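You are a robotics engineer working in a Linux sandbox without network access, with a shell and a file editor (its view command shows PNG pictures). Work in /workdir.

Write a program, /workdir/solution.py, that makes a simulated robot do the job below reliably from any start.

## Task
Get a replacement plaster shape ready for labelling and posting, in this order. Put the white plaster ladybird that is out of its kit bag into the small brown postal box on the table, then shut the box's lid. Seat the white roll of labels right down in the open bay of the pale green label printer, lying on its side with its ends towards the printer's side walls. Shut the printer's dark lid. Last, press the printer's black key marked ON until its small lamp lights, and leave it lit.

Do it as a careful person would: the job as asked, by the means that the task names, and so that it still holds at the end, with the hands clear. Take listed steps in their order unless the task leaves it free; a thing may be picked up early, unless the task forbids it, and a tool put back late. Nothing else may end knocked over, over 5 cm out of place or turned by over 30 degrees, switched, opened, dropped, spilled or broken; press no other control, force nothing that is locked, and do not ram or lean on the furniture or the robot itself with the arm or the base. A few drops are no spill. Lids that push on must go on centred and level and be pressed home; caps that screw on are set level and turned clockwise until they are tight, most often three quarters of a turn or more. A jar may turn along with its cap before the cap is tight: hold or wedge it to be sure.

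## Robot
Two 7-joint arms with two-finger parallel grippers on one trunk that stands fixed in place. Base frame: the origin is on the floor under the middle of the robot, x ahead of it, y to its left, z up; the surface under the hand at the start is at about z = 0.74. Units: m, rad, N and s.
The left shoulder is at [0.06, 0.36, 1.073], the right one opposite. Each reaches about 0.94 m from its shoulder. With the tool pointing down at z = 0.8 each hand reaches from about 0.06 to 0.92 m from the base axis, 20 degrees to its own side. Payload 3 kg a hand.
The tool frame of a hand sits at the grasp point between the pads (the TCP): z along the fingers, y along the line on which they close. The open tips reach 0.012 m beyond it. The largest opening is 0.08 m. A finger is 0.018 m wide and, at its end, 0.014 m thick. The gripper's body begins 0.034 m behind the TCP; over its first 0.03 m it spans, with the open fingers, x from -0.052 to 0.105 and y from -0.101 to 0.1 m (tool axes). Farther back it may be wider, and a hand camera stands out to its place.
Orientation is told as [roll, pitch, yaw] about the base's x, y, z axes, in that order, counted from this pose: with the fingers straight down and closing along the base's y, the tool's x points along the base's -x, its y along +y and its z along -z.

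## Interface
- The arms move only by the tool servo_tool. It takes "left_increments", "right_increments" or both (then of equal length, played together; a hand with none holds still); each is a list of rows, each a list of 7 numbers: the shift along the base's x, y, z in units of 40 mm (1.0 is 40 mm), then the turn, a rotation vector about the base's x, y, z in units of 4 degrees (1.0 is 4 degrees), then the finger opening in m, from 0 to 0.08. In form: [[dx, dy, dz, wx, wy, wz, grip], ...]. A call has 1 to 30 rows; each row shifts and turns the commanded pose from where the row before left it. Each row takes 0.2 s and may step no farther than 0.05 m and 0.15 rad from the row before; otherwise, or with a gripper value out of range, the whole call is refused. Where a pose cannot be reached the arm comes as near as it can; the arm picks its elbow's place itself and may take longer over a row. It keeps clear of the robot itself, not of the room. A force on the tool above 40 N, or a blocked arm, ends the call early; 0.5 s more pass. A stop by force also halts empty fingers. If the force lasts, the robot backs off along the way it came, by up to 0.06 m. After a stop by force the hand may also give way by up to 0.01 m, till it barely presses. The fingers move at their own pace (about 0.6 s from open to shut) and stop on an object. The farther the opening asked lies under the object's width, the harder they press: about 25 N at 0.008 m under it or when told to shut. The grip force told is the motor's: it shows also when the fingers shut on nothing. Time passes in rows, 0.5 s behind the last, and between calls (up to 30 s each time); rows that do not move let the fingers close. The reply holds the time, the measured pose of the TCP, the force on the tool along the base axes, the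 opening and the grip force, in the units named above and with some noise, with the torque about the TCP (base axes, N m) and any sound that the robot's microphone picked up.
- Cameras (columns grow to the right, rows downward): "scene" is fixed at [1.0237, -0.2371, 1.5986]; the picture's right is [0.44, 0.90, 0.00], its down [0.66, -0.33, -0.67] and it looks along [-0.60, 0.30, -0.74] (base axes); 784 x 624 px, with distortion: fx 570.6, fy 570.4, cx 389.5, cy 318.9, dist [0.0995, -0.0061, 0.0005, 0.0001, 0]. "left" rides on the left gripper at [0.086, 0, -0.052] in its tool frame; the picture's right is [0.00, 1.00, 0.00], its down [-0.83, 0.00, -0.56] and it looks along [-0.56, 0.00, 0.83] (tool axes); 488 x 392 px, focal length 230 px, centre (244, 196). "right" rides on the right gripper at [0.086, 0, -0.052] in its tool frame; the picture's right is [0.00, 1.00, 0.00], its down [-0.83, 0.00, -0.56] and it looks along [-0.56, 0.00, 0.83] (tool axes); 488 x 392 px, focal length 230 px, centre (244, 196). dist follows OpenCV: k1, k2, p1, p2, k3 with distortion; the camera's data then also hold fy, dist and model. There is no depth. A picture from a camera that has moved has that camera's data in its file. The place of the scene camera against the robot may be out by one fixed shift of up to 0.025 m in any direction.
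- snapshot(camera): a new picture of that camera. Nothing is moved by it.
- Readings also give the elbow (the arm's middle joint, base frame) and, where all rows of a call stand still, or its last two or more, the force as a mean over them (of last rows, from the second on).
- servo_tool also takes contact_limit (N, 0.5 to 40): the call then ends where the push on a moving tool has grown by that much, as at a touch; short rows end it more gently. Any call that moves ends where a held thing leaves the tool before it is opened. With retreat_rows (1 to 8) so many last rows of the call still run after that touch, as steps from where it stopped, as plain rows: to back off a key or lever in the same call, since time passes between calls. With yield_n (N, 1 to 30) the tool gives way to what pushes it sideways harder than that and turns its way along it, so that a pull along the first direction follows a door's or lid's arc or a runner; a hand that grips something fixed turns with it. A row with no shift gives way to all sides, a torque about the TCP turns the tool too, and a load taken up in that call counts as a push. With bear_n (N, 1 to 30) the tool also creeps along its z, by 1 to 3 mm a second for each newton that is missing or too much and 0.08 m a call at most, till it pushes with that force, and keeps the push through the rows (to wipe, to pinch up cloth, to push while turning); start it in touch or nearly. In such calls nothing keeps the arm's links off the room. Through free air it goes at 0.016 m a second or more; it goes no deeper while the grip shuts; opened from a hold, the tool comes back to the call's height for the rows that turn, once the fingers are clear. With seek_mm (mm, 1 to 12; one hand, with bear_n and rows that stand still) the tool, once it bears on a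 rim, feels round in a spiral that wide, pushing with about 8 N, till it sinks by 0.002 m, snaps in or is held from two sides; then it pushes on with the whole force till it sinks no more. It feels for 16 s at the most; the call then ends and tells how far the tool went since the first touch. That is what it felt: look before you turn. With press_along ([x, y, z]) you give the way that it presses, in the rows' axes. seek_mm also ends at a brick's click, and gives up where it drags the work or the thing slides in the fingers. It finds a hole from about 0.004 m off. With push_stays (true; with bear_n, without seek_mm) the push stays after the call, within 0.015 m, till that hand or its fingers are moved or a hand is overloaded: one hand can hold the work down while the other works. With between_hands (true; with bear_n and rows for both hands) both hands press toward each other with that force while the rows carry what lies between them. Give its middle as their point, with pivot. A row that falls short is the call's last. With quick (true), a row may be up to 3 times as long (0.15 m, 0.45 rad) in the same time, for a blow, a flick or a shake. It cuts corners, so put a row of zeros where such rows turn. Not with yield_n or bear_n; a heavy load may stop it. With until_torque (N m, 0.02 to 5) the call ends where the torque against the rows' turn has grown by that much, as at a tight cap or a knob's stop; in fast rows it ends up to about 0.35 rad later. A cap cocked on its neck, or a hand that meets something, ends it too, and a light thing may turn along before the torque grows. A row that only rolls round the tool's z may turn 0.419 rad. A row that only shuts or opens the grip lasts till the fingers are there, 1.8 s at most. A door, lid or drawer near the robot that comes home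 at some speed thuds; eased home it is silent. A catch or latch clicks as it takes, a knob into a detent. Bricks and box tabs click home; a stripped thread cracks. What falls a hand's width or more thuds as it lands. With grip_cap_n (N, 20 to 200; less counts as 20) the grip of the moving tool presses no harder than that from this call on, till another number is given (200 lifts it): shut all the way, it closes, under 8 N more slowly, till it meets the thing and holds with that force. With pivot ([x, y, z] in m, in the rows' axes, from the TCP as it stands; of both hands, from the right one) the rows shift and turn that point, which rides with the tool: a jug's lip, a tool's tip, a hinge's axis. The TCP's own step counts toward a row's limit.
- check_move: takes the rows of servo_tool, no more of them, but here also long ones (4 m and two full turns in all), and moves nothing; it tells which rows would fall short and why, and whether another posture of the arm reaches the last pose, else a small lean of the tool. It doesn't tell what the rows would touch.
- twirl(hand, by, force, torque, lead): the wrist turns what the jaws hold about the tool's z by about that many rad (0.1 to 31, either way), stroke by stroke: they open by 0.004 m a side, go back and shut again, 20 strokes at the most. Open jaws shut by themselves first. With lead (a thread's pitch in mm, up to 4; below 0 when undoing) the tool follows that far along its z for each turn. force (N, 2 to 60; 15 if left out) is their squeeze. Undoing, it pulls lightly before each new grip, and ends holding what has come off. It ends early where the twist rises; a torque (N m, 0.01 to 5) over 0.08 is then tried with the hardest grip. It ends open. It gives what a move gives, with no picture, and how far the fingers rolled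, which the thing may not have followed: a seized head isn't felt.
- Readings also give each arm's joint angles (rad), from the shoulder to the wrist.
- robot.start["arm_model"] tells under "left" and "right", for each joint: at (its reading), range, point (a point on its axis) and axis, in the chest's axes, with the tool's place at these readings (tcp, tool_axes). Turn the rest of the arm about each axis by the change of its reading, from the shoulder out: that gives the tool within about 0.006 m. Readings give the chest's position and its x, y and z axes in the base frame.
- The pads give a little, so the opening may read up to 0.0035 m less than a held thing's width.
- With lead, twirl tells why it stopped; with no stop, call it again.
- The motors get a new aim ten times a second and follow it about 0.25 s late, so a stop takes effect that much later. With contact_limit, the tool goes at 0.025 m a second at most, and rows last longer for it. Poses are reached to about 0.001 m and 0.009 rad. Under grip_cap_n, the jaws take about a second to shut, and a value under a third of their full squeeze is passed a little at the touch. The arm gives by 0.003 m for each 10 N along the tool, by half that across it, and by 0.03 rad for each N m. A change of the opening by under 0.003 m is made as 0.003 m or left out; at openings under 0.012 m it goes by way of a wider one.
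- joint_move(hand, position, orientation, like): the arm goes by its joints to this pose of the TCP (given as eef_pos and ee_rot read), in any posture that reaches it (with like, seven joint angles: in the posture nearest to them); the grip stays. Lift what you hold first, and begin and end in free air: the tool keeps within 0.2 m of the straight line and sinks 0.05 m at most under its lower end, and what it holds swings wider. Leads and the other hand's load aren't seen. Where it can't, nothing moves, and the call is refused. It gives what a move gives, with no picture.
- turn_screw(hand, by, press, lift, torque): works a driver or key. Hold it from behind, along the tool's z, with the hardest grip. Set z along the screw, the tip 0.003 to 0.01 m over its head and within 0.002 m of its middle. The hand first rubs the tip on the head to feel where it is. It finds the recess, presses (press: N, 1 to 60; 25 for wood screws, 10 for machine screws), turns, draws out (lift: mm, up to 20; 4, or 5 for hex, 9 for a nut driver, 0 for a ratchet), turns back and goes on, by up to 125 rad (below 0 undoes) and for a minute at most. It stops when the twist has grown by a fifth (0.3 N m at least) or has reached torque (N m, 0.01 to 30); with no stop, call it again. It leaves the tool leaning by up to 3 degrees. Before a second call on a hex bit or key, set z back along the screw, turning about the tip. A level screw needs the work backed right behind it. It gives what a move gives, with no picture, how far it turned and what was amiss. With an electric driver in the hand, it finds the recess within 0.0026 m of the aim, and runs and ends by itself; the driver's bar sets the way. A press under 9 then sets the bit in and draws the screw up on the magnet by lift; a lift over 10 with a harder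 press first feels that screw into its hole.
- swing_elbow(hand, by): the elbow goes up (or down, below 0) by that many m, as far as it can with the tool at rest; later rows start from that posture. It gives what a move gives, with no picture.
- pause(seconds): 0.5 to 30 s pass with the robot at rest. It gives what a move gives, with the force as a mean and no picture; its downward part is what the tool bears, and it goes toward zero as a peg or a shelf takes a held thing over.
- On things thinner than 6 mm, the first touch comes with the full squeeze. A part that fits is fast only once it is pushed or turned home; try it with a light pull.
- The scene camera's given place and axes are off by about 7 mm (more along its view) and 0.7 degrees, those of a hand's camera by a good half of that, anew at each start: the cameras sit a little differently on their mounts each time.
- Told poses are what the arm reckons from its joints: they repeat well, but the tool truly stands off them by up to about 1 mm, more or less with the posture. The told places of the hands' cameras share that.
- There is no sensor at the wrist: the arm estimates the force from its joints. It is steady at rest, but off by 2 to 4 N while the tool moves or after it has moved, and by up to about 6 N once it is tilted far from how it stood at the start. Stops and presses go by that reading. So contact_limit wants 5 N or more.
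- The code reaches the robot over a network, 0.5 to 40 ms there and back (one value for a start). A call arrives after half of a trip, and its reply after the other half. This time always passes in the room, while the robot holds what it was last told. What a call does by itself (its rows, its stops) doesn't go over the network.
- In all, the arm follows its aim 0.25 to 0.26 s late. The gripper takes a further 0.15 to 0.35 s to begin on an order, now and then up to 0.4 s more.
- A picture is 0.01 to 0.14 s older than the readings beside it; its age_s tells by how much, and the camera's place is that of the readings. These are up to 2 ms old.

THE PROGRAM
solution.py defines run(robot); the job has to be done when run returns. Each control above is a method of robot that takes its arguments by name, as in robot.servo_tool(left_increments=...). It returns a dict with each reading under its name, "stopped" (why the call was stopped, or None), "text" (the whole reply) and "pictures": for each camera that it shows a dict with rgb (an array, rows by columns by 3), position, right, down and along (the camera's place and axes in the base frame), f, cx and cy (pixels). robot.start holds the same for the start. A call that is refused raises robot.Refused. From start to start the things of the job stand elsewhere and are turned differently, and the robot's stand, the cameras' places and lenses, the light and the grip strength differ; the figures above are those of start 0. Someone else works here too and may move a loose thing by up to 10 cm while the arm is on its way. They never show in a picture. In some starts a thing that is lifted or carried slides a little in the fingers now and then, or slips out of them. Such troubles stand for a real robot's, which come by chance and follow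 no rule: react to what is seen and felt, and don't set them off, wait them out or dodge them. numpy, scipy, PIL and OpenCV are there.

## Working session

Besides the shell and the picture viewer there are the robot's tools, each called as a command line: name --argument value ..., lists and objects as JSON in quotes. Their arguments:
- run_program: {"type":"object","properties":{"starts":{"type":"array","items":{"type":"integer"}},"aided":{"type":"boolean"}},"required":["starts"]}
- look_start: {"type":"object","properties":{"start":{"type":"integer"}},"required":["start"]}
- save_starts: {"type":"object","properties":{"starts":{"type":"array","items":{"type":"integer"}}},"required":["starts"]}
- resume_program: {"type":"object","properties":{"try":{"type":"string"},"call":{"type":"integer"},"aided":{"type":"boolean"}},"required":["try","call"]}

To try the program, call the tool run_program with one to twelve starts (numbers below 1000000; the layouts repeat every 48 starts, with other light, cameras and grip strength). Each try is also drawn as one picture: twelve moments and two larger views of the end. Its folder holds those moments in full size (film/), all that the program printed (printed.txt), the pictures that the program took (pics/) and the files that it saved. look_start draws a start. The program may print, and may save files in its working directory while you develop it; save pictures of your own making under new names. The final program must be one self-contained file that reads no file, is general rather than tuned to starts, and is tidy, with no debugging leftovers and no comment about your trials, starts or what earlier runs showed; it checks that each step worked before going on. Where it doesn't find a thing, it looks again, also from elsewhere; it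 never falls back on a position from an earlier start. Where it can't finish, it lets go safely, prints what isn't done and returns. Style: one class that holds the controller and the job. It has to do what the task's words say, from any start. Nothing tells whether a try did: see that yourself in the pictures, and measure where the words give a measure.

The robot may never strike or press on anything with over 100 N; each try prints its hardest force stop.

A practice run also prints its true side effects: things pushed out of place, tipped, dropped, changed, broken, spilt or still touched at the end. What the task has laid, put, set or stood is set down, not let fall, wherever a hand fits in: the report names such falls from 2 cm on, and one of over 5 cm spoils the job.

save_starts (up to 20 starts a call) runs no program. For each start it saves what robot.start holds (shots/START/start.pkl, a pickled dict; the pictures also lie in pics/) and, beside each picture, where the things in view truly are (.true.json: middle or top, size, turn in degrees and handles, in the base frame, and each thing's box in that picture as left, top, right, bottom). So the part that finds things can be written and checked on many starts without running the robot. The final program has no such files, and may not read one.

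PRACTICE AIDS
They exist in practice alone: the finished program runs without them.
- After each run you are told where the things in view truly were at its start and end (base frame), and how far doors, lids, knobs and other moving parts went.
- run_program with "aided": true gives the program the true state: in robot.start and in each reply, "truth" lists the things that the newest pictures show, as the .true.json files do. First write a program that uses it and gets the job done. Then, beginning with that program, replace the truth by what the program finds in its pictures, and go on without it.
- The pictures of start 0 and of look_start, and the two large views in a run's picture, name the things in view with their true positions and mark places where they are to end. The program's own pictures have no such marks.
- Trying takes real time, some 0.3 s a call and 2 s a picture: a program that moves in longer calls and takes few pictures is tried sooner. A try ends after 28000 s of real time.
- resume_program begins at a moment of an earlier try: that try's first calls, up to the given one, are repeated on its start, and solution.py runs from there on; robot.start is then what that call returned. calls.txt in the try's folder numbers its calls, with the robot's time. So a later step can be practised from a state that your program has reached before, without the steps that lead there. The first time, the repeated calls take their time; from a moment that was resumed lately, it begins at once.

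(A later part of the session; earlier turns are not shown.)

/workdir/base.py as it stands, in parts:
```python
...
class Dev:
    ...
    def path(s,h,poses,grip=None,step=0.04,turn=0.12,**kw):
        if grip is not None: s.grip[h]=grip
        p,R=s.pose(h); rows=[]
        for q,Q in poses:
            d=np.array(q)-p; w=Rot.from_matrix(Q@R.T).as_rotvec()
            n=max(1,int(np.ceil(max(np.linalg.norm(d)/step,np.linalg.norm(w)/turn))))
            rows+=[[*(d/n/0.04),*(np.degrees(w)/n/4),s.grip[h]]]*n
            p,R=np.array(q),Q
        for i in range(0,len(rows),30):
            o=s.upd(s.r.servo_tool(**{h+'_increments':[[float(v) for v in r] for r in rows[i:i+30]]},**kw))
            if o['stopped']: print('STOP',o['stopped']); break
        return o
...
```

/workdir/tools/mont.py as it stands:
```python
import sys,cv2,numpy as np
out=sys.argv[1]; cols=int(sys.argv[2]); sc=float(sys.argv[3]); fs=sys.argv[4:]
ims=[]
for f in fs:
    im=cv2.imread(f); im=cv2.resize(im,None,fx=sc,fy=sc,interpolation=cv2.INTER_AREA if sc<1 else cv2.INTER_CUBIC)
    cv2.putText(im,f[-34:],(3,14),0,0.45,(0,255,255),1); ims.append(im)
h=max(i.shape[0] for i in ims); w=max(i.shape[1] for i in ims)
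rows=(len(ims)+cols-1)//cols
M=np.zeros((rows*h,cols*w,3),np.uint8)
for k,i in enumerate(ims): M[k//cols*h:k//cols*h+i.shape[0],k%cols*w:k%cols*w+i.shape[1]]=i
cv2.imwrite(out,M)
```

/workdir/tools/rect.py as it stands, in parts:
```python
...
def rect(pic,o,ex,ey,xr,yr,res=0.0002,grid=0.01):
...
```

run_program --starts '[15]' --aided true

```text
start 15: the program ran to its end; ended at 63 s after 76 calls; force stops 2, the hardest at 40 N; side effects: none; picture: runs/008_start15/film.png
truly, at the start (base frame, m): plaster ladybird middle [0.585, 0.241, 0.746], turned -141.0 degrees; postal box top [0.397, -0.1, 0.743], turned -129.0 degrees; postal box lid middle [0.486, -0.173, 0.845], turned to 130.0 degrees (shut 0.0, open 130.0); label roll middle [0.74, 0.086, 0.764], turned 83.0 degrees; label roll bay top [0.487, 0.073, 0.752], turned 97.0 degrees; printer lid middle [0.435, 0.067, 0.848], turned to 110.0 degrees (shut 0.0, open 110.0); printer power key middle [0.545, 0.05, 0.81], slid to -0.0 (shut 0.0, open 0.002); printer print key middle [0.538, 0.11, 0.81], slid to -0.0 (shut 0.0, open 0.002); postal box middle [0.397, -0.1, 0.762], turned -129.0 degrees; label printer middle [0.528, 0.078, 0.775], turned 97.0 degrees; ink pad lid middle [0.762, -0.45, 0.755], turned to -0.0 degrees (shut 0.0, open 165.0)
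truly, at the end (base frame, m): plaster ladybird middle [0.585, 0.241, 0.746], turned -141.0 degrees; postal box top [0.396, -0.099, 0.743], turned -129.0 degrees; postal box lid middle [0.39, -0.094, 0.785], turned to -0.0 degrees (shut 0.0, open 130.0); label roll middle [0.487, 0.072, 0.776], turned -84.0 degrees; printer lid middle [0.487, 0.074, 0.813], turned to -0.0 degrees (shut 0.0, open 110.0); printer power key middle [0.545, 0.051, 0.81], slid to -0.0 (shut 0.0, open 0.002); printer print key middle [0.539, 0.11, 0.81], slid to -0.0 (shut 0.0, open 0.002); label printer middle [0.529, 0.079, 0.775], turned 96.0 degrees; postal box middle [0.396, -0.099, 0.762], turned -129.0 degrees; mini paint brush middle [0.873, 0.046, 0.742], turned -132.0 degrees; mini paint brush middle [0.892, 0.022, 0.742], turned -140.0 degrees
truly, parts that move: postal box lid turns from 0 (shut) to 130 (open) degrees: 130 at the start, -0 to 130 on the way, -0 at the end; printer lid turns from 0 (shut) to 110 (open) degrees: 110 at the start, -0 to 110 on the way, -0 at the end; printer power key slides from 0 (shut) to 2 (open) mm: -0 at the start, -0 to 0.8 on the way, -0 at the end; printer print key slides from 0 (shut) to 2 (open) mm: -0 at the start, -0 to -0 on the way, -0 at the end; ink pad lid turns from 0 (shut) to 165 (open) degrees: -0 at the start, -0 to -0 on the way, -0 at the end; blue paint lid turns from 0 (shut) to 150 (open) degrees: -0 at the start, -0 to -0 on the way, -0 at the end; self-seal flap turns from 0 (shut) to 165 (open) degrees: 0 at the start, 0 to 0 on the way, 0 at the end; self-seal flap turns from 0 (shut) to 165 (open) degrees: 0 at the start, 0 to 0 on the way, 0 at the end
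.4    0.0623 0.8629] err [-0.0001 -0.0001  0.0002] [ 0.005 -0.002 -0.002] F [-0.7, -1.7, 2.6] w 0.0 t 46.0
left go [0.4092 0.0634 0.8714] err [ 0.0001 -0.     -0.0002] [-0.002  0.002 -0.002] F [-0.6, -0.7, -1.9] w 0.0 t 46.7
110 105.5 {}
left go [0.4255 0.0654 0.8802] err [-0.0002 -0.0008 -0.0001] [-0.004  0.001  0.005] F [-0.7, 0.2, 0.3] w 0.0 t 47.6
95 92.7 {}
left go [0.4418 0.0675 0.884 ] err [-0.0002 -0.0001 -0.0003] [ 0.006 -0.004 -0.006] F [-0.5, 0.9, -0.8] w 0.0 t 48.4
80 79.0 {}
left go [0.4635 0.0701 0.8821] err [ 0.0001 -0.0001  0.0002] [-0.004 -0.     0.003] F [0.9, -0.8, -0.5] w 0.0 t 49.2
60 60.1 {}
left go [0.4836 0.0726 0.8718] err [-0.0003  0.0005  0.0004] [0.001 0.007 0.003] F [-0.9, -0.5, 0.7] w 0.0 t 50.0
40 41.1 {}
left go [0.4986 0.0744 0.8542] err [ 0.0009  0.0003 -0.0005] [-0.003 -0.002 -0.006] F [-0.6, 0.0, -0.4] w 0.0 t 51.0
20 21.2 {}
left go [0.504  0.0751 0.8412] err [-0.0006  0.0002  0.0002] [ 0.006 -0.004  0.003] F [-0.3, 0.0, 1.4] w 0.0 t 51.8
8 12.2 {}
STOP stopped in row 1 (left hand): the force on the tool passed its limit at 40 N (the readings are from after the stop); the commanded pose is now the measured one
left go [0.5059 0.0753 0.822 ] err [-0.0009 -0.0005  0.0054] [-0.002 -0.     0.003] F [1.9, -0.9, 2.4] w 0.0 t 53.3
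-0.0 {'heard': 'click', 'stops so far': '1, the hardest at 40 N'}
left go [0.5059 0.0753 0.932 ] err [-0.0003  0.0002 -0.001 ] [-0.003 -0.     0.003] F [0.8, 0.3, -0.4] w 0.0 t 54.5
-0.0
left go [0.5452 0.0499 0.884 ] err [-0.0005 -0.0005  0.0015] [-0.     0.002 -0.006] F [0.1, 0.2, 0.8] w 0.0 t 55.5
left go [0.5452 0.0499 0.832 ] err [ 0.0004  0.0003 -0.0005] [ 0.007 -0.003  0.003] F [0.7, -1.4, 0.6] w 0.0 t 56.5
STOP stopped in row 1 (left hand): the force on the tool passed its limit at 40 N (the readings are from after the stop); the commanded pose is now the measured one
left go [0.5452 0.0499 0.818 ] err [0.0004 0.0002 0.0053] [-0.002  0.002  0.005] F [-0.1, -1.0, 0.0] w 0.0 t 57.7
{'heard': 'click', 'stops so far': '2, the hardest at 40 N'}
{'name': 'printer power key', 'centre': [0.545, 0.051, 0.809], 'handles': [[0.545, 0.051, 0.811]], 'moves': 'slides', 'axis': [0.0, 0.0, -1.0], 'now': 0.0008, 'shut_open': [0.0, 0.002]}
{'stops so far': '2, the hardest at 40 N'}
left go [0.5452 0.0499 0.884 ] err [ 0.0003  0.0004 -0.0006] [-0.002 -0.004 -0.005] F [0.5, -0.7, 0.6] w 0.0 t 61.3
left go [0.5452 0.0499 1.024 ] err [ 0.0001 -0.0003 -0.0001] [-0.     0.002  0.005] F [-0.3, 0.5, 0.3] w 0.0 t 62.7
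```

```bash
cd /workdir; D=runs/008_start15; cut -c1-175 $D/printed.txt | sed 's/ err .* F / F /' | head -52; python3 tools/mont.py v/m.png 4 0.9 $D/{lidend,roll1,roll2,roll3,roll4,roll5,plid0,plidend,key0,key1,key2,key3}.png
```

```text
left go [0.45 0.42 1.1 ] F [0.1, -1.9, 0.5] w 0.0801 t 1.6
right go [ 0.5305 -0.2081  0.9609] F [-0.8, -0.5, 0.3] w 0.0 t 3.3
right go [ 0.5305 -0.2081  0.8609] F [-3.0, 2.3, 0.2] w 0.0 t 4.5
right go [ 0.5165 -0.1968  0.8827] F [-1.4, 0.1, -0.5] w 0.0 t 5.2
125 122.5 [0.397, -0.1, 0.762] 0 {}
right go [ 0.4935 -0.1782  0.9039] F [2.2, -0.3, -1.1] w 0.0 t 6.0
110 109.2 [0.397, -0.099, 0.762] 0 {}
right go [ 0.4672 -0.1569  0.9155] F [-1.9, 1.2, -0.9] w 0.0 t 6.8
95 95.0 [0.396, -0.099, 0.762] 0 {}
right go [ 0.4418 -0.1363  0.9171] F [0.8, 1.4, -1.9] w 0.0 t 7.7
80 80.8 [0.396, -0.099, 0.762] 0 {}
right go [ 0.4102 -0.1107  0.9061] F [-1.6, 2.0, -0.1] w 0.0 t 8.7
60 60.8 [0.396, -0.099, 0.762] 0 {}
right go [ 0.3831 -0.0887  0.8808] F [0.1, -0.2, 1.6] w 0.0 t 9.7
40 40.5 [0.396, -0.099, 0.762] 0 {}
right go [ 0.3683 -0.0767  0.8541] F [-1.1, 1.9, 0.2] w 0.0 t 10.5
25 25.8 [0.396, -0.099, 0.762] 0 {}
right go [ 0.3617 -0.0715  0.8337] F [0.2, 2.9, 0.3] w 0.0 t 11.3
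15 15.6 [0.396, -0.099, 0.762] 0 {}
right go [ 0.359  -0.0692  0.8186] F [-0.3, 0.4, -0.4] w 0.0 t 12.2
8 8.4 [0.396, -0.099, 0.762] 0 {}
right go [ 0.358  -0.0684  0.8076] F [-0.9, 1.3, -0.7] w 0.0 t 13.0
3 3.4 [0.396, -0.099, 0.762] 0 {}
STOP stopped in row 1 (right hand): the force on the tool changed by as much as was asked; the commanded pose now lies on the row's line, as far along as the tool got
right go [ 0.3578 -0.0682  0.795 ] F [-1.5, 0.8, -1.1] w 0.0 t 14.3
-0.0 {'heard': 'thud'}
right go [ 0.3578 -0.0682  0.951 ] F [1.1, 2.4, 0.1] w 0.0 t 15.7
-0.0
right go [ 0.45 -0.42  1.1 ] F [-0.6, 3.7, 1.2] w 0.0 t 18.3
left go [0.74  0.086 0.98 ] F [0.4, -0.2, 1.2] w 0.0801 t 21.5
left go [0.74  0.086 0.832] F [0.3, 0.4, -0.6] w 0.0801 t 22.9
{'name': 'label roll', 'centre': [0.74, 0.086, 0.764], 'size': [0.064, 0.047, 0.047], 'yaw': 83.0, 'tilt': 0, 'foot_top_z': [0.74, 0.787]}
left go [0.74  0.086 0.792] F [0.6, 0.5, 0.6] w 0.0801 t 23.9
left go [0.74  0.086 0.792] F [0.0, -0.6, 0.1] w 0.0634 t 25.5
38.5
left go [0.74  0.086 0.882] F [-0.6, 0.6, 1.6] w 0.0634 t 26.8
{'name': 'label roll', 'centre': [0.74, 0.086, 0.853], 'size': [0.064, 0.047, 0.047], 'yaw': 83.0, 'tilt': 0, 'foot_top_z': [0.83, 0.877]}
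left go [0.491  0.0735 0.93  ] F [-0.2, -0.6, 0.7] w 0.0634 t 34.7
{'name': 'label roll', 'centre': [0.489, 0.072, 0.902], 'size': [0.064, 0.047, 0.047], 'yaw': -83.0, 'tilt': 8, 'foot_top_z': [0.875, 0.929]}
left go [0.491  0.0735 0.835 ] F [-0.3, 0.7, -1.0] w 0.0634 t 35.9
STOP stopped in row 1 (left hand): the force on the tool changed by as much as was asked; the commanded pose now lies on the row's line, as far along as the tool got
left go [0.491  0.0735 0.815 ] F [2.2, -0.5, 1.1] w 0.0634 t 37.3
{}
{'name': 'label roll', 'centre': [0.49, 0.072, 0.795], 'size': [0.064, 0.047, 0.047], 'yaw': -83.0, 'tilt': 8, 'foot_top_z': [0.769, 0.822]}
left go [0.4922 0.0736 0.8243] F [-1.1, -0.4, -0.1] w 0.0755 t 38.6
{}
left go [0.5069 0.0754 0.94  ] F [-0.9, 0.3, -0.8] w 0.0755 t 39.7
{'name': 'label roll', 'centre': [0.487, 0.071, 0.776], 'size': [0.064, 0.047, 0.047], 'yaw': -83.0, 'tilt': 5, 'foot_top_z': [0.75, 0.802]}
left go [0.4    0.0623 0.9629] F [1.5, -0.8, 0.2] w 0.0 t 41.4
left go [0.4    0.0623 0.8629] F [-0.7, -1.7, 2.6] w 0.0 t 46.0
left go [0.4092 0.0634 0.8714] F [-0.6, -0.7, -1.9] w 0.0 t 46.7
110 105.5 {}
```

View /workdir/v/m.png

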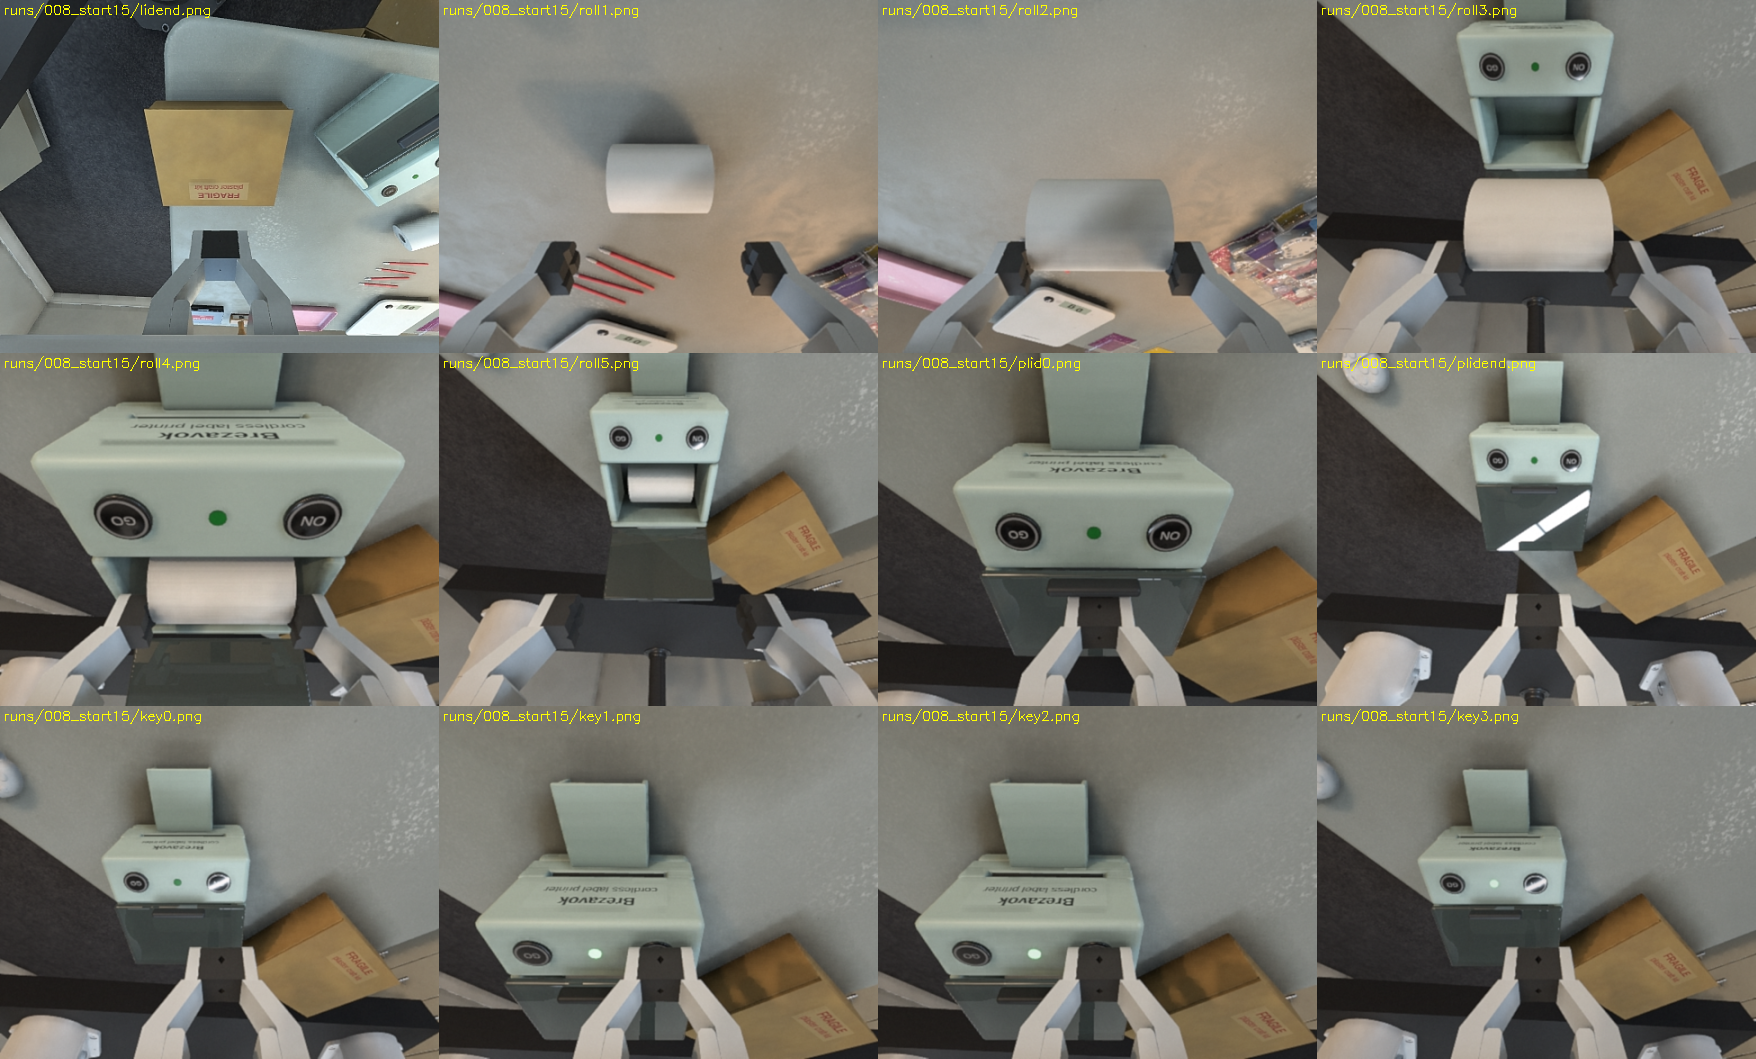

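```bash
cd /workdir
cat > tools/side.py <<'E'
import sys,json; sys.path.insert(0,'tools')
from rect import *
def tr(s,n,k):
    for c in ['scene','left','right']:
        for t in json.load(open(f'shots/{s}/pics/000_{c}.true.json'))['things']:
            if t['name']==n and k in t: return t
ims=[]
for s,sg in [(47,1),(28,-1)]:
    pic=pickle.load(open(f'shots/{s}/start.pkl','rb'))['pictures']['scene']; t=tr(s,'postal box','top'); y=np.radians(t['yaw']); ex=np.array([np.cos(y),np.sin(y),0]); ey=np.array([-np.sin(y),np.cos(y),0])
    o=np.array([*t['top'][:2],.74]); sg=np.sign((pic['position']-o)@ex)
    ims.append(rect(pic,o+sg*.08*ex,ey,np.array([0,0,1.]),(-.1,.19),(-.03,.2),res=0.0004,grid=0.02))
a=np.hstack(ims); ims=[]
for s in [22,44]:
    pic=pickle.load(open(f'shots/{s}/start.pkl','rb'))['pictures']['scene']; t=tr(s,'label roll bay','top'); y=np.radians(t['yaw']); ex=np.array([np.cos(y),np.sin(y),0]); ey=np.array([-np.sin(y),np.cos(y),0])
    o=np.array([*t['top'][:2],.74]); sg=np.sign((pic['position']-o)@ex)
    ims.append(rect(pic,o+sg*.052*ex,ey,np.array([0,0,1.]),(-.16,.13),(-.03,.2),res=0.0004,grid=0.02))
b=np.hstack(ims); w=min(a.shape[1],b.shape[1])
cv2.imwrite('v/m.png',np.vstack([a[:,:w],b[:,:w]]))
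E
python3 tools/side.py; python3 - <<'E'
import pickle
for n in ['lid3','lid0','plid0','key1','roll4']:
    r=pickle.load(open(f'/workdir/runs/008_start15/{n}.pkl','rb'))['read']; print(n,r['left_eef_pos'],r['right_eef_pos'])
E
```

```text
lid3 [0.4495, 0.4199, 1.1002] [0.3577, -0.0683, 0.8079]
lid0 [0.4496, 0.4199, 1.1001] [0.3582, -0.0686, 0.7996]
plid0 [0.505, 0.0748, 0.8274] [0.4502, -0.4199, 1.1003]
key1 [0.5456, 0.0501, 0.8233] [0.4502, -0.4199, 1.1003]
roll4 [0.4922, 0.0736, 0.8233] [0.4501, -0.4199, 1.1003]
```

View /workdir/v/m.png

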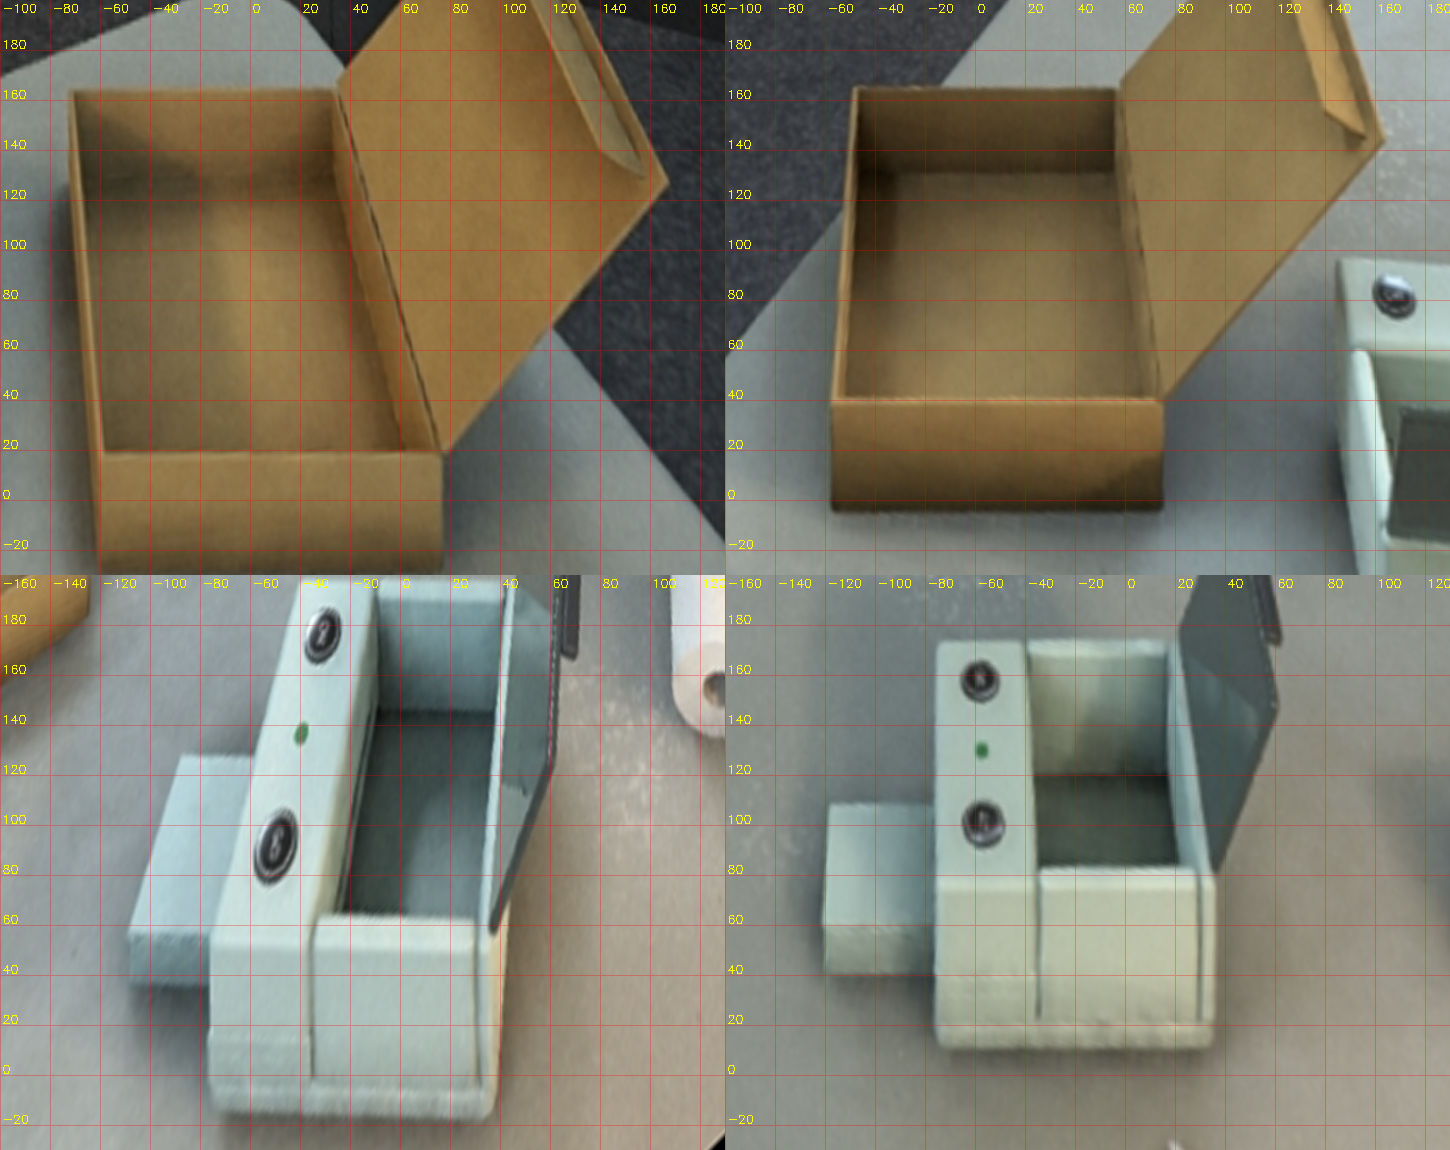

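```bash
cd /workdir; cat > part_geo.py <<'E'
"""Pack the plaster ladybird, load the label printer and switch it on.

The place of a thing on the table is [x, y, yaw].  The pose of a tool is
[x, y, z, yaw, lean_x, lean_y]: fingers down, turned by yaw, then leant by a
level rotation vector.  A solid is a cuboid: (centre, half sizes, axes).
"""
import itertools
from types import SimpleNamespace

import cv2
import numpy as np
from scipy.spatial.transform import Rotation

TABLE = 0.74
UP = np.array([0.0, 0.0, 1.0])
DEG = np.pi / 180

# ---------------------------------------------------------------- the robot
HANDS = ("left", "right")
SHOULDER = {"left": np.array([0.06, 0.36, 1.073]), "right": np.array([0.06, -0.36, 1.073])}
REST = {"left": np.array([0.40, 0.47, 1.12, 0.3, 0, 0]), "right": np.array([0.40, -0.47, 1.12, -0.3, 0, 0])}
WRIST_TURN = {"left": (-3.40, 1.85), "right": (-1.85, 3.40)}
WRIST_REACH = 0.707
UPPER_ARM, FOREARM, ARM_RADIUS = 0.3266, 0.3928, 0.065
FINGERS_DOWN = np.diag([-1.0, 1.0, -1.0])
OPEN, TIP, PAD = 0.08, 0.012, 0.009
CAMERA_PLACE = np.array([0.086, 0.0, -0.052])
CAMERA_AXES = np.array([[0, 1, 0], [-0.827, 0, -0.562], [-0.562, 0, 0.827]]).T
FREE, LOADED, NEAR, CREEP = 0.04, 0.02, 0.008, 0.001    # metres a row

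# --------------------------------------------------------------- the things
# Box and printer: the origin lies under the middle of the hollow, y points to the hinge.
BOX_FLOOR = 0.004
RIM, BAY_FLOOR = 0.070, 0.012
ON_KEY, GO_KEY, LAMP = np.array([[-0.03, -0.055, 0.072], [0.03, -0.055, 0.072], [0, -0.055, 0.0705]])
KEY_RADIUS = 0.0085
ROLL_LENGTH, ROLL_RADIUS = 0.064, 0.0235
LADYBIRD_SIZE = np.array([0.033, 0.037, 0.013])
LIDS = {
    "box": SimpleNamespace(hinge=np.array([0, 0.0675, 0.047]), length=0.137, face=0.001, open=130 * DEG,
                           push_radius=0.118, push_sides=(0.0, -0.025, 0.025)),
    "printer": SimpleNamespace(hinge=np.array([0, 0.039, 0.072]), length=0.072, face=0.003, open=110 * DEG,
                               push_radius=0.056, push_sides=(-0.037, 0.037)),
}


# ----------------------------------------------------------------- geometry
def rotation(vector):
    return Rotation.from_rotvec(vector).as_matrix()


def turn(yaw):
    c, s = np.cos(yaw), np.sin(yaw)
    return np.array([[c, -s, 0], [s, c, 0], [0, 0, 1]])


def wrap(angle, period=2 * np.pi):
    return (angle + period / 2) % period - period / 2


def unit(vectors):
    return vectors / np.maximum(np.linalg.norm(vectors, axis=-1, keepdims=True), 1e-9)


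def origin_of(place):
    return np.array([place[0], place[1], TABLE])


def on_table(place, points):
    """Points of a thing's own frame in the base frame."""
    return np.asarray(points) @ turn(place[2]).T + origin_of(place)


def tool_axes(pose):
    return rotation([pose[4], pose[5], 0]) @ turn(pose[3]) @ FINGERS_DOWN


def tool_pose(position, axes, near_yaw=0.0):
    z = axes[:, 2]
    lean = unit(np.array([z[1], -z[0], 0])) * np.arccos(np.clip(-z[2], -1, 1))
    level = rotation(-lean) @ axes @ FINGERS_DOWN
    yaw = near_yaw + wrap(np.arctan2(level[1, 0], level[0, 0]) - near_yaw)
    return np.array([*position, yaw, lean[0], lean[1]])


def nodded(yaw, nod, cant=0.0):
    """Tool axes leant about the closing line (nod > 0 lifts the camera), then about the level line across it."""
    return turn(yaw) @ rotation([cant, 0, 0]) @ rotation([0, nod, 0]) @ FINGERS_DOWN


def shifted(pose, shift):
    return pose + np.array([*shift, 0, 0, 0])


def raised(pose, height):
    return shifted(pose, height * UP)


def backed(pose, distance):
    return shifted(pose, -distance * tool_axes(pose)[:, 2])


def between(poses, step, turn_step):
    """Poses along the straight lines through the given ones, without the first."""
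    out = []
    for a, b in zip(poses, poses[1:]):
        swing = abs(b[3] - a[3]) + np.linalg.norm(b[4:] - a[4:])
        count = max(1, int(np.ceil(max(np.linalg.norm(b[:3] - a[:3]) / step, swing / turn_step))))
        out += [a + (b - a) * k / count for k in range(1, count + 1)]
    return out


def cuboid(x0, x1, y0, y1, z0, z1):
    low, high = np.array([x0, y0, z0]), np.array([x1, y1, z1])
    return (low + high) / 2, np.abs(high - low) / 2, np.eye(3)


def placed(solids, axes, origin):
    return [(axes @ centre + origin, half, axes @ own) for centre, half, own in solids]


def surface(solids, spacing):
    """Points on the faces of the solids, their corners included."""
    out = []
    for centre, half, axes in solids:
        lines = [np.linspace(-h, h, int(np.ceil(2 * h / spacing)) + 1) for h in half]
        grid = np.stack(np.meshgrid(*lines), -1).reshape(-1, 3)
        out.append(grid[(np.abs(grid) > half - 1e-9).any(1)] @ axes.T + centre)
    return np.vstack(out)


def gap_to(points, solids):
    """The least distance of each point from the solids."""
    gaps = [np.linalg.norm(np.maximum(np.abs((points - centre) @ axes) - half, 0), axis=1)
            for centre, half, axes in solids]
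    return np.min(gaps, axis=0)


def gap_to_line(points, a, b):
    along = np.clip((points - a) @ (b - a) / ((b - a) @ (b - a)), 0, 1)
    return np.linalg.norm(points - a - along[:, None] * (b - a), axis=1)


def hidden(points, eye, solids, margin):
    """Which points the solids, grown by margin, hide from the eye."""
    covered = np.zeros(len(points), bool)
    for centre, half, axes in solids:
        start, way = (eye - centre) @ axes, (points - eye) @ axes
        size = np.maximum(half + margin, 1e-5)
        way = np.where(np.abs(way) < 1e-9, 1e-9, way)
        a, b = (-size - start) / way, (size - start) / way
        enter, leave = np.minimum(a, b).max(1), np.maximum(a, b).min(1)
        covered |= (enter < leave) & (leave > 0) & (enter < 1)
    return covered


def rings(radii, levels, count=24):
    """Level ellipses with the given pairs of half axes."""
    t = np.linspace(0, 2 * np.pi, count, endpoint=False)
    return np.vstack([np.c_[a * np.cos(t), b * np.sin(t), np.full(count, z)] for (a, b), z in zip(radii, levels)])


# ------------------------------------------------------------------- shapes
PALM = [cuboid(-0.022, 0.022, -0.104, 0.104, -0.060, -0.034), cuboid(-0.033, 0.033, -0.107, 0.107, -0.110, -0.060),
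        cuboid(-0.053, -0.020, -0.016, 0.016, -0.082, -0.034), cuboid(0.068, 0.108, -0.018, 0.018, -0.080, -0.035),
        cuboid(0.030, 0.075, -0.008, 0.008, -0.098, -0.060), cuboid(-0.080, 0.0, -0.090, 0.090, -0.145, -0.105),
        cuboid(-0.050, 0.050, -0.050, 0.050, -0.280, -0.100)]
PALM_CORNERS = surface(PALM, 1.0)


def fingers(opening):
    parts = [(PAD, 0.0, 0.014, -0.007, TIP), (0.0105, 0.006, 0.021, -0.018, -0.007),
             (0.0105, 0.0, 0.027, -0.036, -0.018)]
    return [cuboid(-x, x, side * (opening / 2 + y0), side * (opening / 2 + y1), z0, z1)
            for x, y0, y1, z0, z1 in parts for side in (-1, 1)]


def lid_axes(angle):
    """Columns: along the hinge, from the free edge to the hinge, out of the outer face."""
    return rotation([-angle, 0, 0])


def lid_solids(kind, angle):
    lid = LIDS[kind]
    if kind == "box":
        parts = [cuboid(-0.08, 0.08, -lid.length, 0, -0.001, lid.face),
                 cuboid(-0.075, 0.075, -0.131, -0.129, -0.019, 0)]
    else:
        parts = [cuboid(-0.052, 0.052, -lid.length, 0, 0, lid.face),
                 cuboid(-0.02, 0.02, -0.072, -0.064, lid.face, 0.009)]
    return placed(parts, lid_axes(angle), lid.hinge)


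BODIES = {
    "box": [cuboid(-0.08, 0.08, -0.0675, 0.0675, 0, BOX_FLOOR),
            cuboid(-0.08, 0.08, -0.0675, -0.065, 0, 0.045), cuboid(-0.08, 0.08, 0.065, 0.0675, 0, 0.045),
            cuboid(-0.08, -0.0775, -0.0675, 0.0675, 0, 0.045), cuboid(0.0775, 0.08, -0.0675, 0.0675, 0, 0.045)],
    "printer": [cuboid(-0.052, 0.052, -0.073, 0.04, 0, BAY_FLOOR), cuboid(-0.052, 0.052, -0.073, -0.033, 0, RIM),
                cuboid(-0.052, -0.044, -0.033, 0.04, 0, RIM), cuboid(0.044, 0.052, -0.033, 0.04, 0, RIM),
                cuboid(-0.052, 0.052, 0.033, 0.04, 0, RIM), cuboid(-0.022, 0.022, -0.123, -0.073, 0, 0.022)],
}
ROLL_HULL = (rings([(ROLL_RADIUS, ROLL_RADIUS)] * 5, np.linspace(-0.5, 0.5, 5) * ROLL_LENGTH, 32)[:, [2, 0, 1]]
             + ROLL_RADIUS * UP)
HULLS = {
    "roll": ROLL_HULL,
    "ladybird": rings(np.outer([0.5, 0.49, 0.42, 0.25], LADYBIRD_SIZE[:2]), [0, 0.005, 0.010, 0.013]),
}


def arm_shape(hand, pose):
    """Wrist centre, elbow (taken as up), the wrist's distance from the shoulder and the last joint's turn."""
    axes = tool_axes(pose)
    z, ahead = axes[:, 2], -axes[:, 0]
    foot = pose[:3] - 0.207 * z
    forearm = unit(foot - SHOULDER[hand])
    for _ in range(2):
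        out = unit(forearm - (forearm @ z) * z)
        wrist = foot - 0.088 * out
        reach = np.linalg.norm(wrist - SHOULDER[hand])
        line = unit(wrist - SHOULDER[hand])
        along = (reach ** 2 + UPPER_ARM ** 2 - FOREARM ** 2) / (2 * reach)
        rise = np.sqrt(max(UPPER_ARM ** 2 - along ** 2, 0))
        elbow = SHOULDER[hand] + along * line + rise * unit(UP - line[2] * line)
        forearm = unit(wrist - elbow)
    plain = pose[3] - np.arctan2(line[1], line[0])
    twist = plain + wrap(np.arctan2(-np.cross(out, ahead) @ z, out @ ahead) - plain)
    return wrist, elbow, reach, twist


def clearance(hand, pose, solids, points):
    """The least gap between the points and the arm with these solids on its tool."""
    if not len(points):
        return np.inf
    axes = tool_axes(pose)
    wrist, elbow, _, _ = arm_shape(hand, pose)
    gap = min(gap_to_line(points, wrist, elbow).min(),
              gap_to_line(points, wrist, pose[:3] - 0.207 * axes[:, 2]).min()) - ARM_RADIUS
    near = points[np.linalg.norm(points - pose[:3], axis=1) < 0.24]
    return min(gap, gap_to((near - pose[:3]) @ axes, solids).min()) if len(near) else gap


def with_turns(hand, position, axes):
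    """The poses with these axes that the last joint can take: none, one or two."""
    bearing = position - SHOULDER[hand]
    pose = tool_pose(position, axes, np.arctan2(bearing[1], bearing[0]))
    twist = arm_shape(hand, pose)[3]
    low, high = WRIST_TURN[hand]
    return [pose + [0, 0, 0, k, 0, 0] for k in (0, -2 * np.pi, 2 * np.pi) if low < twist + k < high]


def cheapest(options, extra_cost):
    """The option whose cost plus extra_cost (costly to work out, inf if ruled out) is least, or None."""
    best = None
    for option in sorted(options, key=lambda o: o.cost):
        if best is not None and option.cost >= best.total:
            break
        option.total = option.cost + extra_cost(option)
        if option.total < (np.inf if best is None else best.total):
            best = option
    return best

E
cat > part_vis.py <<'E'

E
cat > part_job.py <<'E'

class Job:
    """Controls the two arms and does the job."""

    def __init__(self, robot):
        self.robot = robot
        self.reading = robot.start
        self.grip = {hand: float(np.clip(robot.start[hand + "_width"], 0, OPEN)) for hand in HANDS}
        self.active = "left"
        self.places = {}
        self.lids = {kind: lid.open for kind, lid in LIDS.items()}
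        self.heard = ""

    # ------------------------------------------------------------- moving
    def pose(self, hand):
        position = np.array(self.reading[hand + "_eef_pos"])
        axes = Rotation.from_euler("xyz", self.reading[hand + "_ee_rot"]).as_matrix() @ FINGERS_DOWN
        bearing = position - SHOULDER[hand]
        last_joint = self.reading[hand + "_joint angles"][6] * (1 if hand == "left" else -1)
        return tool_pose(position, axes, np.arctan2(bearing[1], bearing[0]) + last_joint)

    def width(self, hand):
        return self.reading[hand + "_width"]

    def rows(self, hand, poses):
        rows = []
        for a, b in zip(poses, poses[1:]):
            swing = Rotation.from_matrix(tool_axes(b) @ tool_axes(a).T).as_rotvec()
            rows.append([*((b[:3] - a[:3]) / 0.04).tolist(), *(swing / DEG / 4).tolist(), self.grip[hand]])
        return rows

    def play(self, hand, rows, **options):
        """Play the rows; returns why they were stopped, or None."""
        for first in range(0, len(rows), 30):
            self.reading = self.robot.servo_tool(**{hand + "_increments": rows[first:first + 30]}, **options)
            self.heard += str(self.reading.get("heard", ""))
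            if self.reading["stopped"]:
                return self.reading["stopped"]
        return None

    def move(self, hand, poses, step=FREE, **options):
        """Move along straight lines through the poses; returns why the move was stopped, or None."""
        start = self.pose(hand)
        path = between([start, *poses], step, 0.13 if step >= FREE else 0.09)
        return self.play(hand, self.rows(hand, [start, *path]), **options)

    def arrived(self, hand, pose, tolerance=0.004):
        error = self.pose(hand) - pose
        return np.linalg.norm(error[:3]) < tolerance and np.linalg.norm([wrap(error[3]), *error[4:]]) < 0.05

    def set_grip(self, hand, opening):
        self.grip[hand] = opening
        self.play(hand, [[0, 0, 0, 0, 0, 0, opening]])

    def touch(self, hand, pose, beyond, force):
        """Creep down through the pose; returns how far above it the tool met something, or None."""
        if not self.move(hand, [raised(pose, 0.005)], NEAR, contact_limit=force):
            if not self.move(hand, [raised(pose, -beyond)], CREEP, contact_limit=force):
                return None
        return self.pose(hand)[2] - pose[2]

    def park(self, hand):
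        if not self.arrived(hand, REST[hand], 0.02):
            self.travel(hand, REST[hand])

    def use(self, hand):
        """Get the other arm out of this one's way."""
        self.park(HANDS[1 - HANDS.index(hand)])
        self.active = hand

    def travel(self, hand, goal, load=None):
        """Go up, across above everything and down to the goal; says whether the tool got there."""
        start = self.pose(hand)
        points = self.obstacles(without=load and load.kind)
        solids = PALM + fingers(OPEN if load else self.grip[hand]) + ([load.solid] if load else [])
        hang = load.hang if load else TIP
        for height in TABLE + hang + np.arange(0.05, 0.27, 0.015):
            up, over = (raised(pose, max(0, height - pose[2])) for pose in (start, goal))
            if all(clearance(hand, pose, solids, points) > 0.018 for pose in between([up, over], 0.015, 0.15)[:-1]):
                break
        path = [pose for pose, last in zip((up, over, goal), (start, up, over)) if np.abs(pose - last).max() > 1e-3]
        stopped = self.move(hand, path or [goal], LOADED if load else FREE)
        if not stopped and not self.arrived(hand, goal):
            self.move(hand, [goal], LOADED)
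        return not stopped and self.arrived(hand, goal, 0.01)

    # ----------------------------------------------------------- planning
    def solids(self, kind, with_lid=True):
        """Where the parts of the box or the printer are."""
        parts = BODIES[kind] + (lid_solids(kind, self.lids[kind]) if with_lid else [])
        return placed(parts, turn(self.places[kind][2]), origin_of(self.places[kind]))

    def obstacles(self, without=None):
        """Points on the things that are known to stand on the table."""
        points = [np.zeros((0, 3))]
        for kind, place in self.places.items():
            if kind != without:
                points.append(surface(self.solids(kind), 0.009) if kind in BODIES else on_table(place, HULLS[kind]))
        return np.vstack(points)

    def options(self, hands, position, axes, cost, **more):
        """An option for each way in which one of the hands can take a pose."""
        out = []
        for hand in hands:
            for pose in with_turns(hand, position, axes):
                _, _, reach, twist = arm_shape(hand, pose)
                if reach < WRIST_REACH:
                    effort = np.linalg.norm(pose[4:]) / (10 * DEG) + 0.25 * abs(twist) + 0.6 * (hand != self.active)
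                    out.append(SimpleNamespace(hand=hand, pose=pose, cost=cost + effort, **more))
        return out

    @staticmethod
    def strain(hand, poses, solids, points, wanted=0.02):
        """The cost of stretching the arm and of passing near things in these poses; inf if it cannot be done."""
        shapes = [arm_shape(hand, pose) for pose in poses]
        reach = max(shape[2] for shape in shapes)
        low, high = WRIST_TURN[hand]
        if reach > WRIST_REACH or not all(low - 0.1 < shape[3] < high + 0.1 for shape in shapes):
            return np.inf
        gap = wanted
        for pose in poses:
            lowest = pose[2] + (PALM_CORNERS @ tool_axes(pose)[2]).min()
            gap = min(gap, lowest - TABLE, clearance(hand, pose, solids, points))
            if gap < 0.003:
                return np.inf
        return 40 * max(0, reach - 0.675) + 8 * (1 - gap / wanted) ** 2

    @staticmethod
    def way_in(pose, back):
        """The poses passed on the way down to a pose, the last stretch along the fingers."""
        hover = backed(pose, back)
        return [pose, backed(pose, back / 2), hover] + [raised(hover, h) for h in (0.03, 0.06, 0.09)]

    def plan_view(self, point, height, hands=HANDS, twists=(0, -0.6, 0.6, -1.2, 1.2, -1.8, 1.8)):
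        """A pose from which a hand's camera has the point in clear view."""
        points = self.obstacles()
        walls = [part for kind in BODIES if kind in self.places for part in self.solids(kind)]
        marks = point + rings([(0.012, 0.012)], [0.003], 6)
        options = []
        for hand, twist, pull in itertools.product(hands, twists, (0, 0.04, 0.08, 0.12, 0.16, 0.2)):
            outward = unit((point - SHOULDER[hand]) * [1, 1, 0])
            position = (point - pull * outward) * [1, 1, 0] + (TABLE + height) * UP
            axes = nodded(np.arctan2(outward[1], outward[0]) + twist, 0)
            options += self.options([hand], position, axes, 15 * pull)

        def extra_cost(option):
            axes = tool_axes(option.pose)
            eye = option.pose[:3] + axes @ CAMERA_PLACE
            x, y, z = (point - eye) @ axes @ CAMERA_AXES
            if abs(x) > 0.7 * z or not -0.6 * z < y < 0.25 * z:
                return np.inf
            cover = hidden(marks, eye, walls, 0.0).mean()
            return 6 * cover + self.strain(option.hand, [option.pose], PALM + fingers(OPEN), points)

        return cheapest(options, extra_cost)

    def ladybird_grasps(self):
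        place = self.places["ladybird"]
        pad = surface([cuboid(-PAD, PAD, 0, 0, -0.006, TIP)], 0.001)
        options = []
        for yaw, nod in itertools.product(np.arange(0, 360, 15) * DEG, np.array([0, 8, -8, 16, -16, 24, 32, 38]) * DEG):
            axes = nodded(yaw, nod)
            spread = pad @ axes.T
            lowest = spread[:, 2].min()
            middle = spread[spread[:, 2] < lowest + 0.007].mean(0)
            position = origin_of(place) - [middle[0], middle[1], lowest - 0.0015]
            options += self.options(HANDS, position, axes, 0, opening=0.056, size=(0.030, 0.039))
        return options

    def roll_end_grasps(self, hands=HANDS):
        """Grasps by the upper edge of the two ends, so that the roll hangs far below the fingertips."""
        place = self.places["roll"]
        options = []
        for side, nod in itertools.product((-90, 90), np.array([0, 8, -8, 16, -16, 24, -24, 32, -32, 40]) * DEG):
            axes = nodded(place[2] + side * DEG, nod)
            position = origin_of(place) + ROLL_RADIUS * UP - ROLL_DEPTH * axes[:, 2]
            options += self.options(hands, position, axes, 0, opening=OPEN, size=(0.059, 0.067))
        return options

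    def roll_waist_grasps(self):
        """Grasps across the roll, for moving it on the table."""
        place = self.places["roll"]
        options = []
        for side, nod, cant in itertools.product((0, 180), np.array([0, 10, -10, 20, -20, 28, -28, 36, 42]) * DEG,
                                                 np.array([0, 8, -8, 16, -16, 22, -22]) * DEG):
            axes = nodded(place[2] + side * DEG, nod, cant)
            position = origin_of(place) + ROLL_RADIUS * UP - 0.005 * axes[:, 2]
            if position[2] + (surface(fingers(0.064), 1.0) @ axes[2]).min() > TABLE + 0.002:
                options += self.options(HANDS, position, axes, 0, opening=0.064, size=(0.042, 0.051))
        return options

    def plan_grasp(self, kind, options):
        points = self.obstacles(without=kind)
        own = on_table(self.places[kind], HULLS[kind])

        def extra_cost(option):
            if clearance(option.hand, option.pose, PALM, own) < 0.002:
                return np.inf
            return self.strain(option.hand, self.way_in(option.pose, HOVER), PALM + fingers(option.opening), points)

        return cheapest(options, extra_cost)

    def plan_into_box(self, hand, nod):
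        """Where the fingers let the ladybird go, at the height at which they would touch the floor."""
        place = self.places["box"]
        points = self.obstacles(without="ladybird")
        points = points[points[:, 2] > TABLE + BOX_FLOOR + 0.002]
        options = []
        for yaw, tilt, y in itertools.product(np.arange(0, 360, 15) * DEG, np.array([0, 6, -6, 11, -11]) * DEG,
                                              (-0.008, -0.022, 0.006)):
            axes = nodded(place[2] + yaw, tilt)
            position = on_table(place, [0, y, BOX_FLOOR + 0.003]) - TIP * axes[:, 2]
            options += self.options([hand], position, axes, 20 * abs(y + 0.008) + abs(tilt - nod) / (8 * DEG))
        return cheapest(options, lambda o: self.strain(
            hand, [raised(o.pose, h) for h in np.arange(0, 0.16, 0.02)], PALM + fingers(0.052), points, 0.012))

    def plan_into_bay(self, hands=HANDS):
        """Where the fingertips rest on the side walls with the roll hanging in the bay."""
        place = self.places["printer"]
        points = self.obstacles(without="roll")
        options = []
        for side, tilt, cant in itertools.product((90, -90), np.array([4, 8, 12, 16, 20, 25, 30, 35]) * DEG,
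                                                  np.array([0, 3, -3]) * DEG):
            axes = nodded(place[2] + side * DEG, -np.sign(side) * tilt, cant)
            lowest = (surface(fingers(ROLL_LENGTH), 1.0) @ axes[2]).min()
            position = on_table(place, [0, -0.003, 0]) - ROLL_DEPTH * axes[:, 2]
            position[2] = TABLE + RIM - lowest
            options += self.options(hands, position, axes, abs(cant) / (2 * DEG))
        return cheapest(options, lambda o: self.strain(
            o.hand, [raised(o.pose, h) for h in np.arange(0, 0.13, 0.015)], PALM, points, 0.012))

    def lid_sweep(self, kind, axes, side):
        """Tool positions that push the lid shut from behind with closed fingers, or None if the hand is in the way."""
        lid, place = LIDS[kind], self.places[kind]
        own = turn(place[2]).T @ axes
        tips = surface(fingers(0), 0.003) @ own.T
        positions = []
        for angle in np.linspace(self.lids[kind] + 0.011 / lid.push_radius, 0, 20):
            frame = lid_axes(angle)
            position = np.array([side, -lid.push_radius, 0]) - TIP * (frame.T @ own[:, 2])
            local = tips @ frame + position
            over = local[local[:, 1] > -lid.length]
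            if not len(over) or over[:, 1].max() < -lid.length + 0.011:
                return None
            position[2] += lid.face - over[:, 2].min()
            position = frame @ position + lid.hinge
            if gap_to((surface(lid_solids(kind, angle), 0.008) - position) @ own, PALM).min() < 0.006:
                return None
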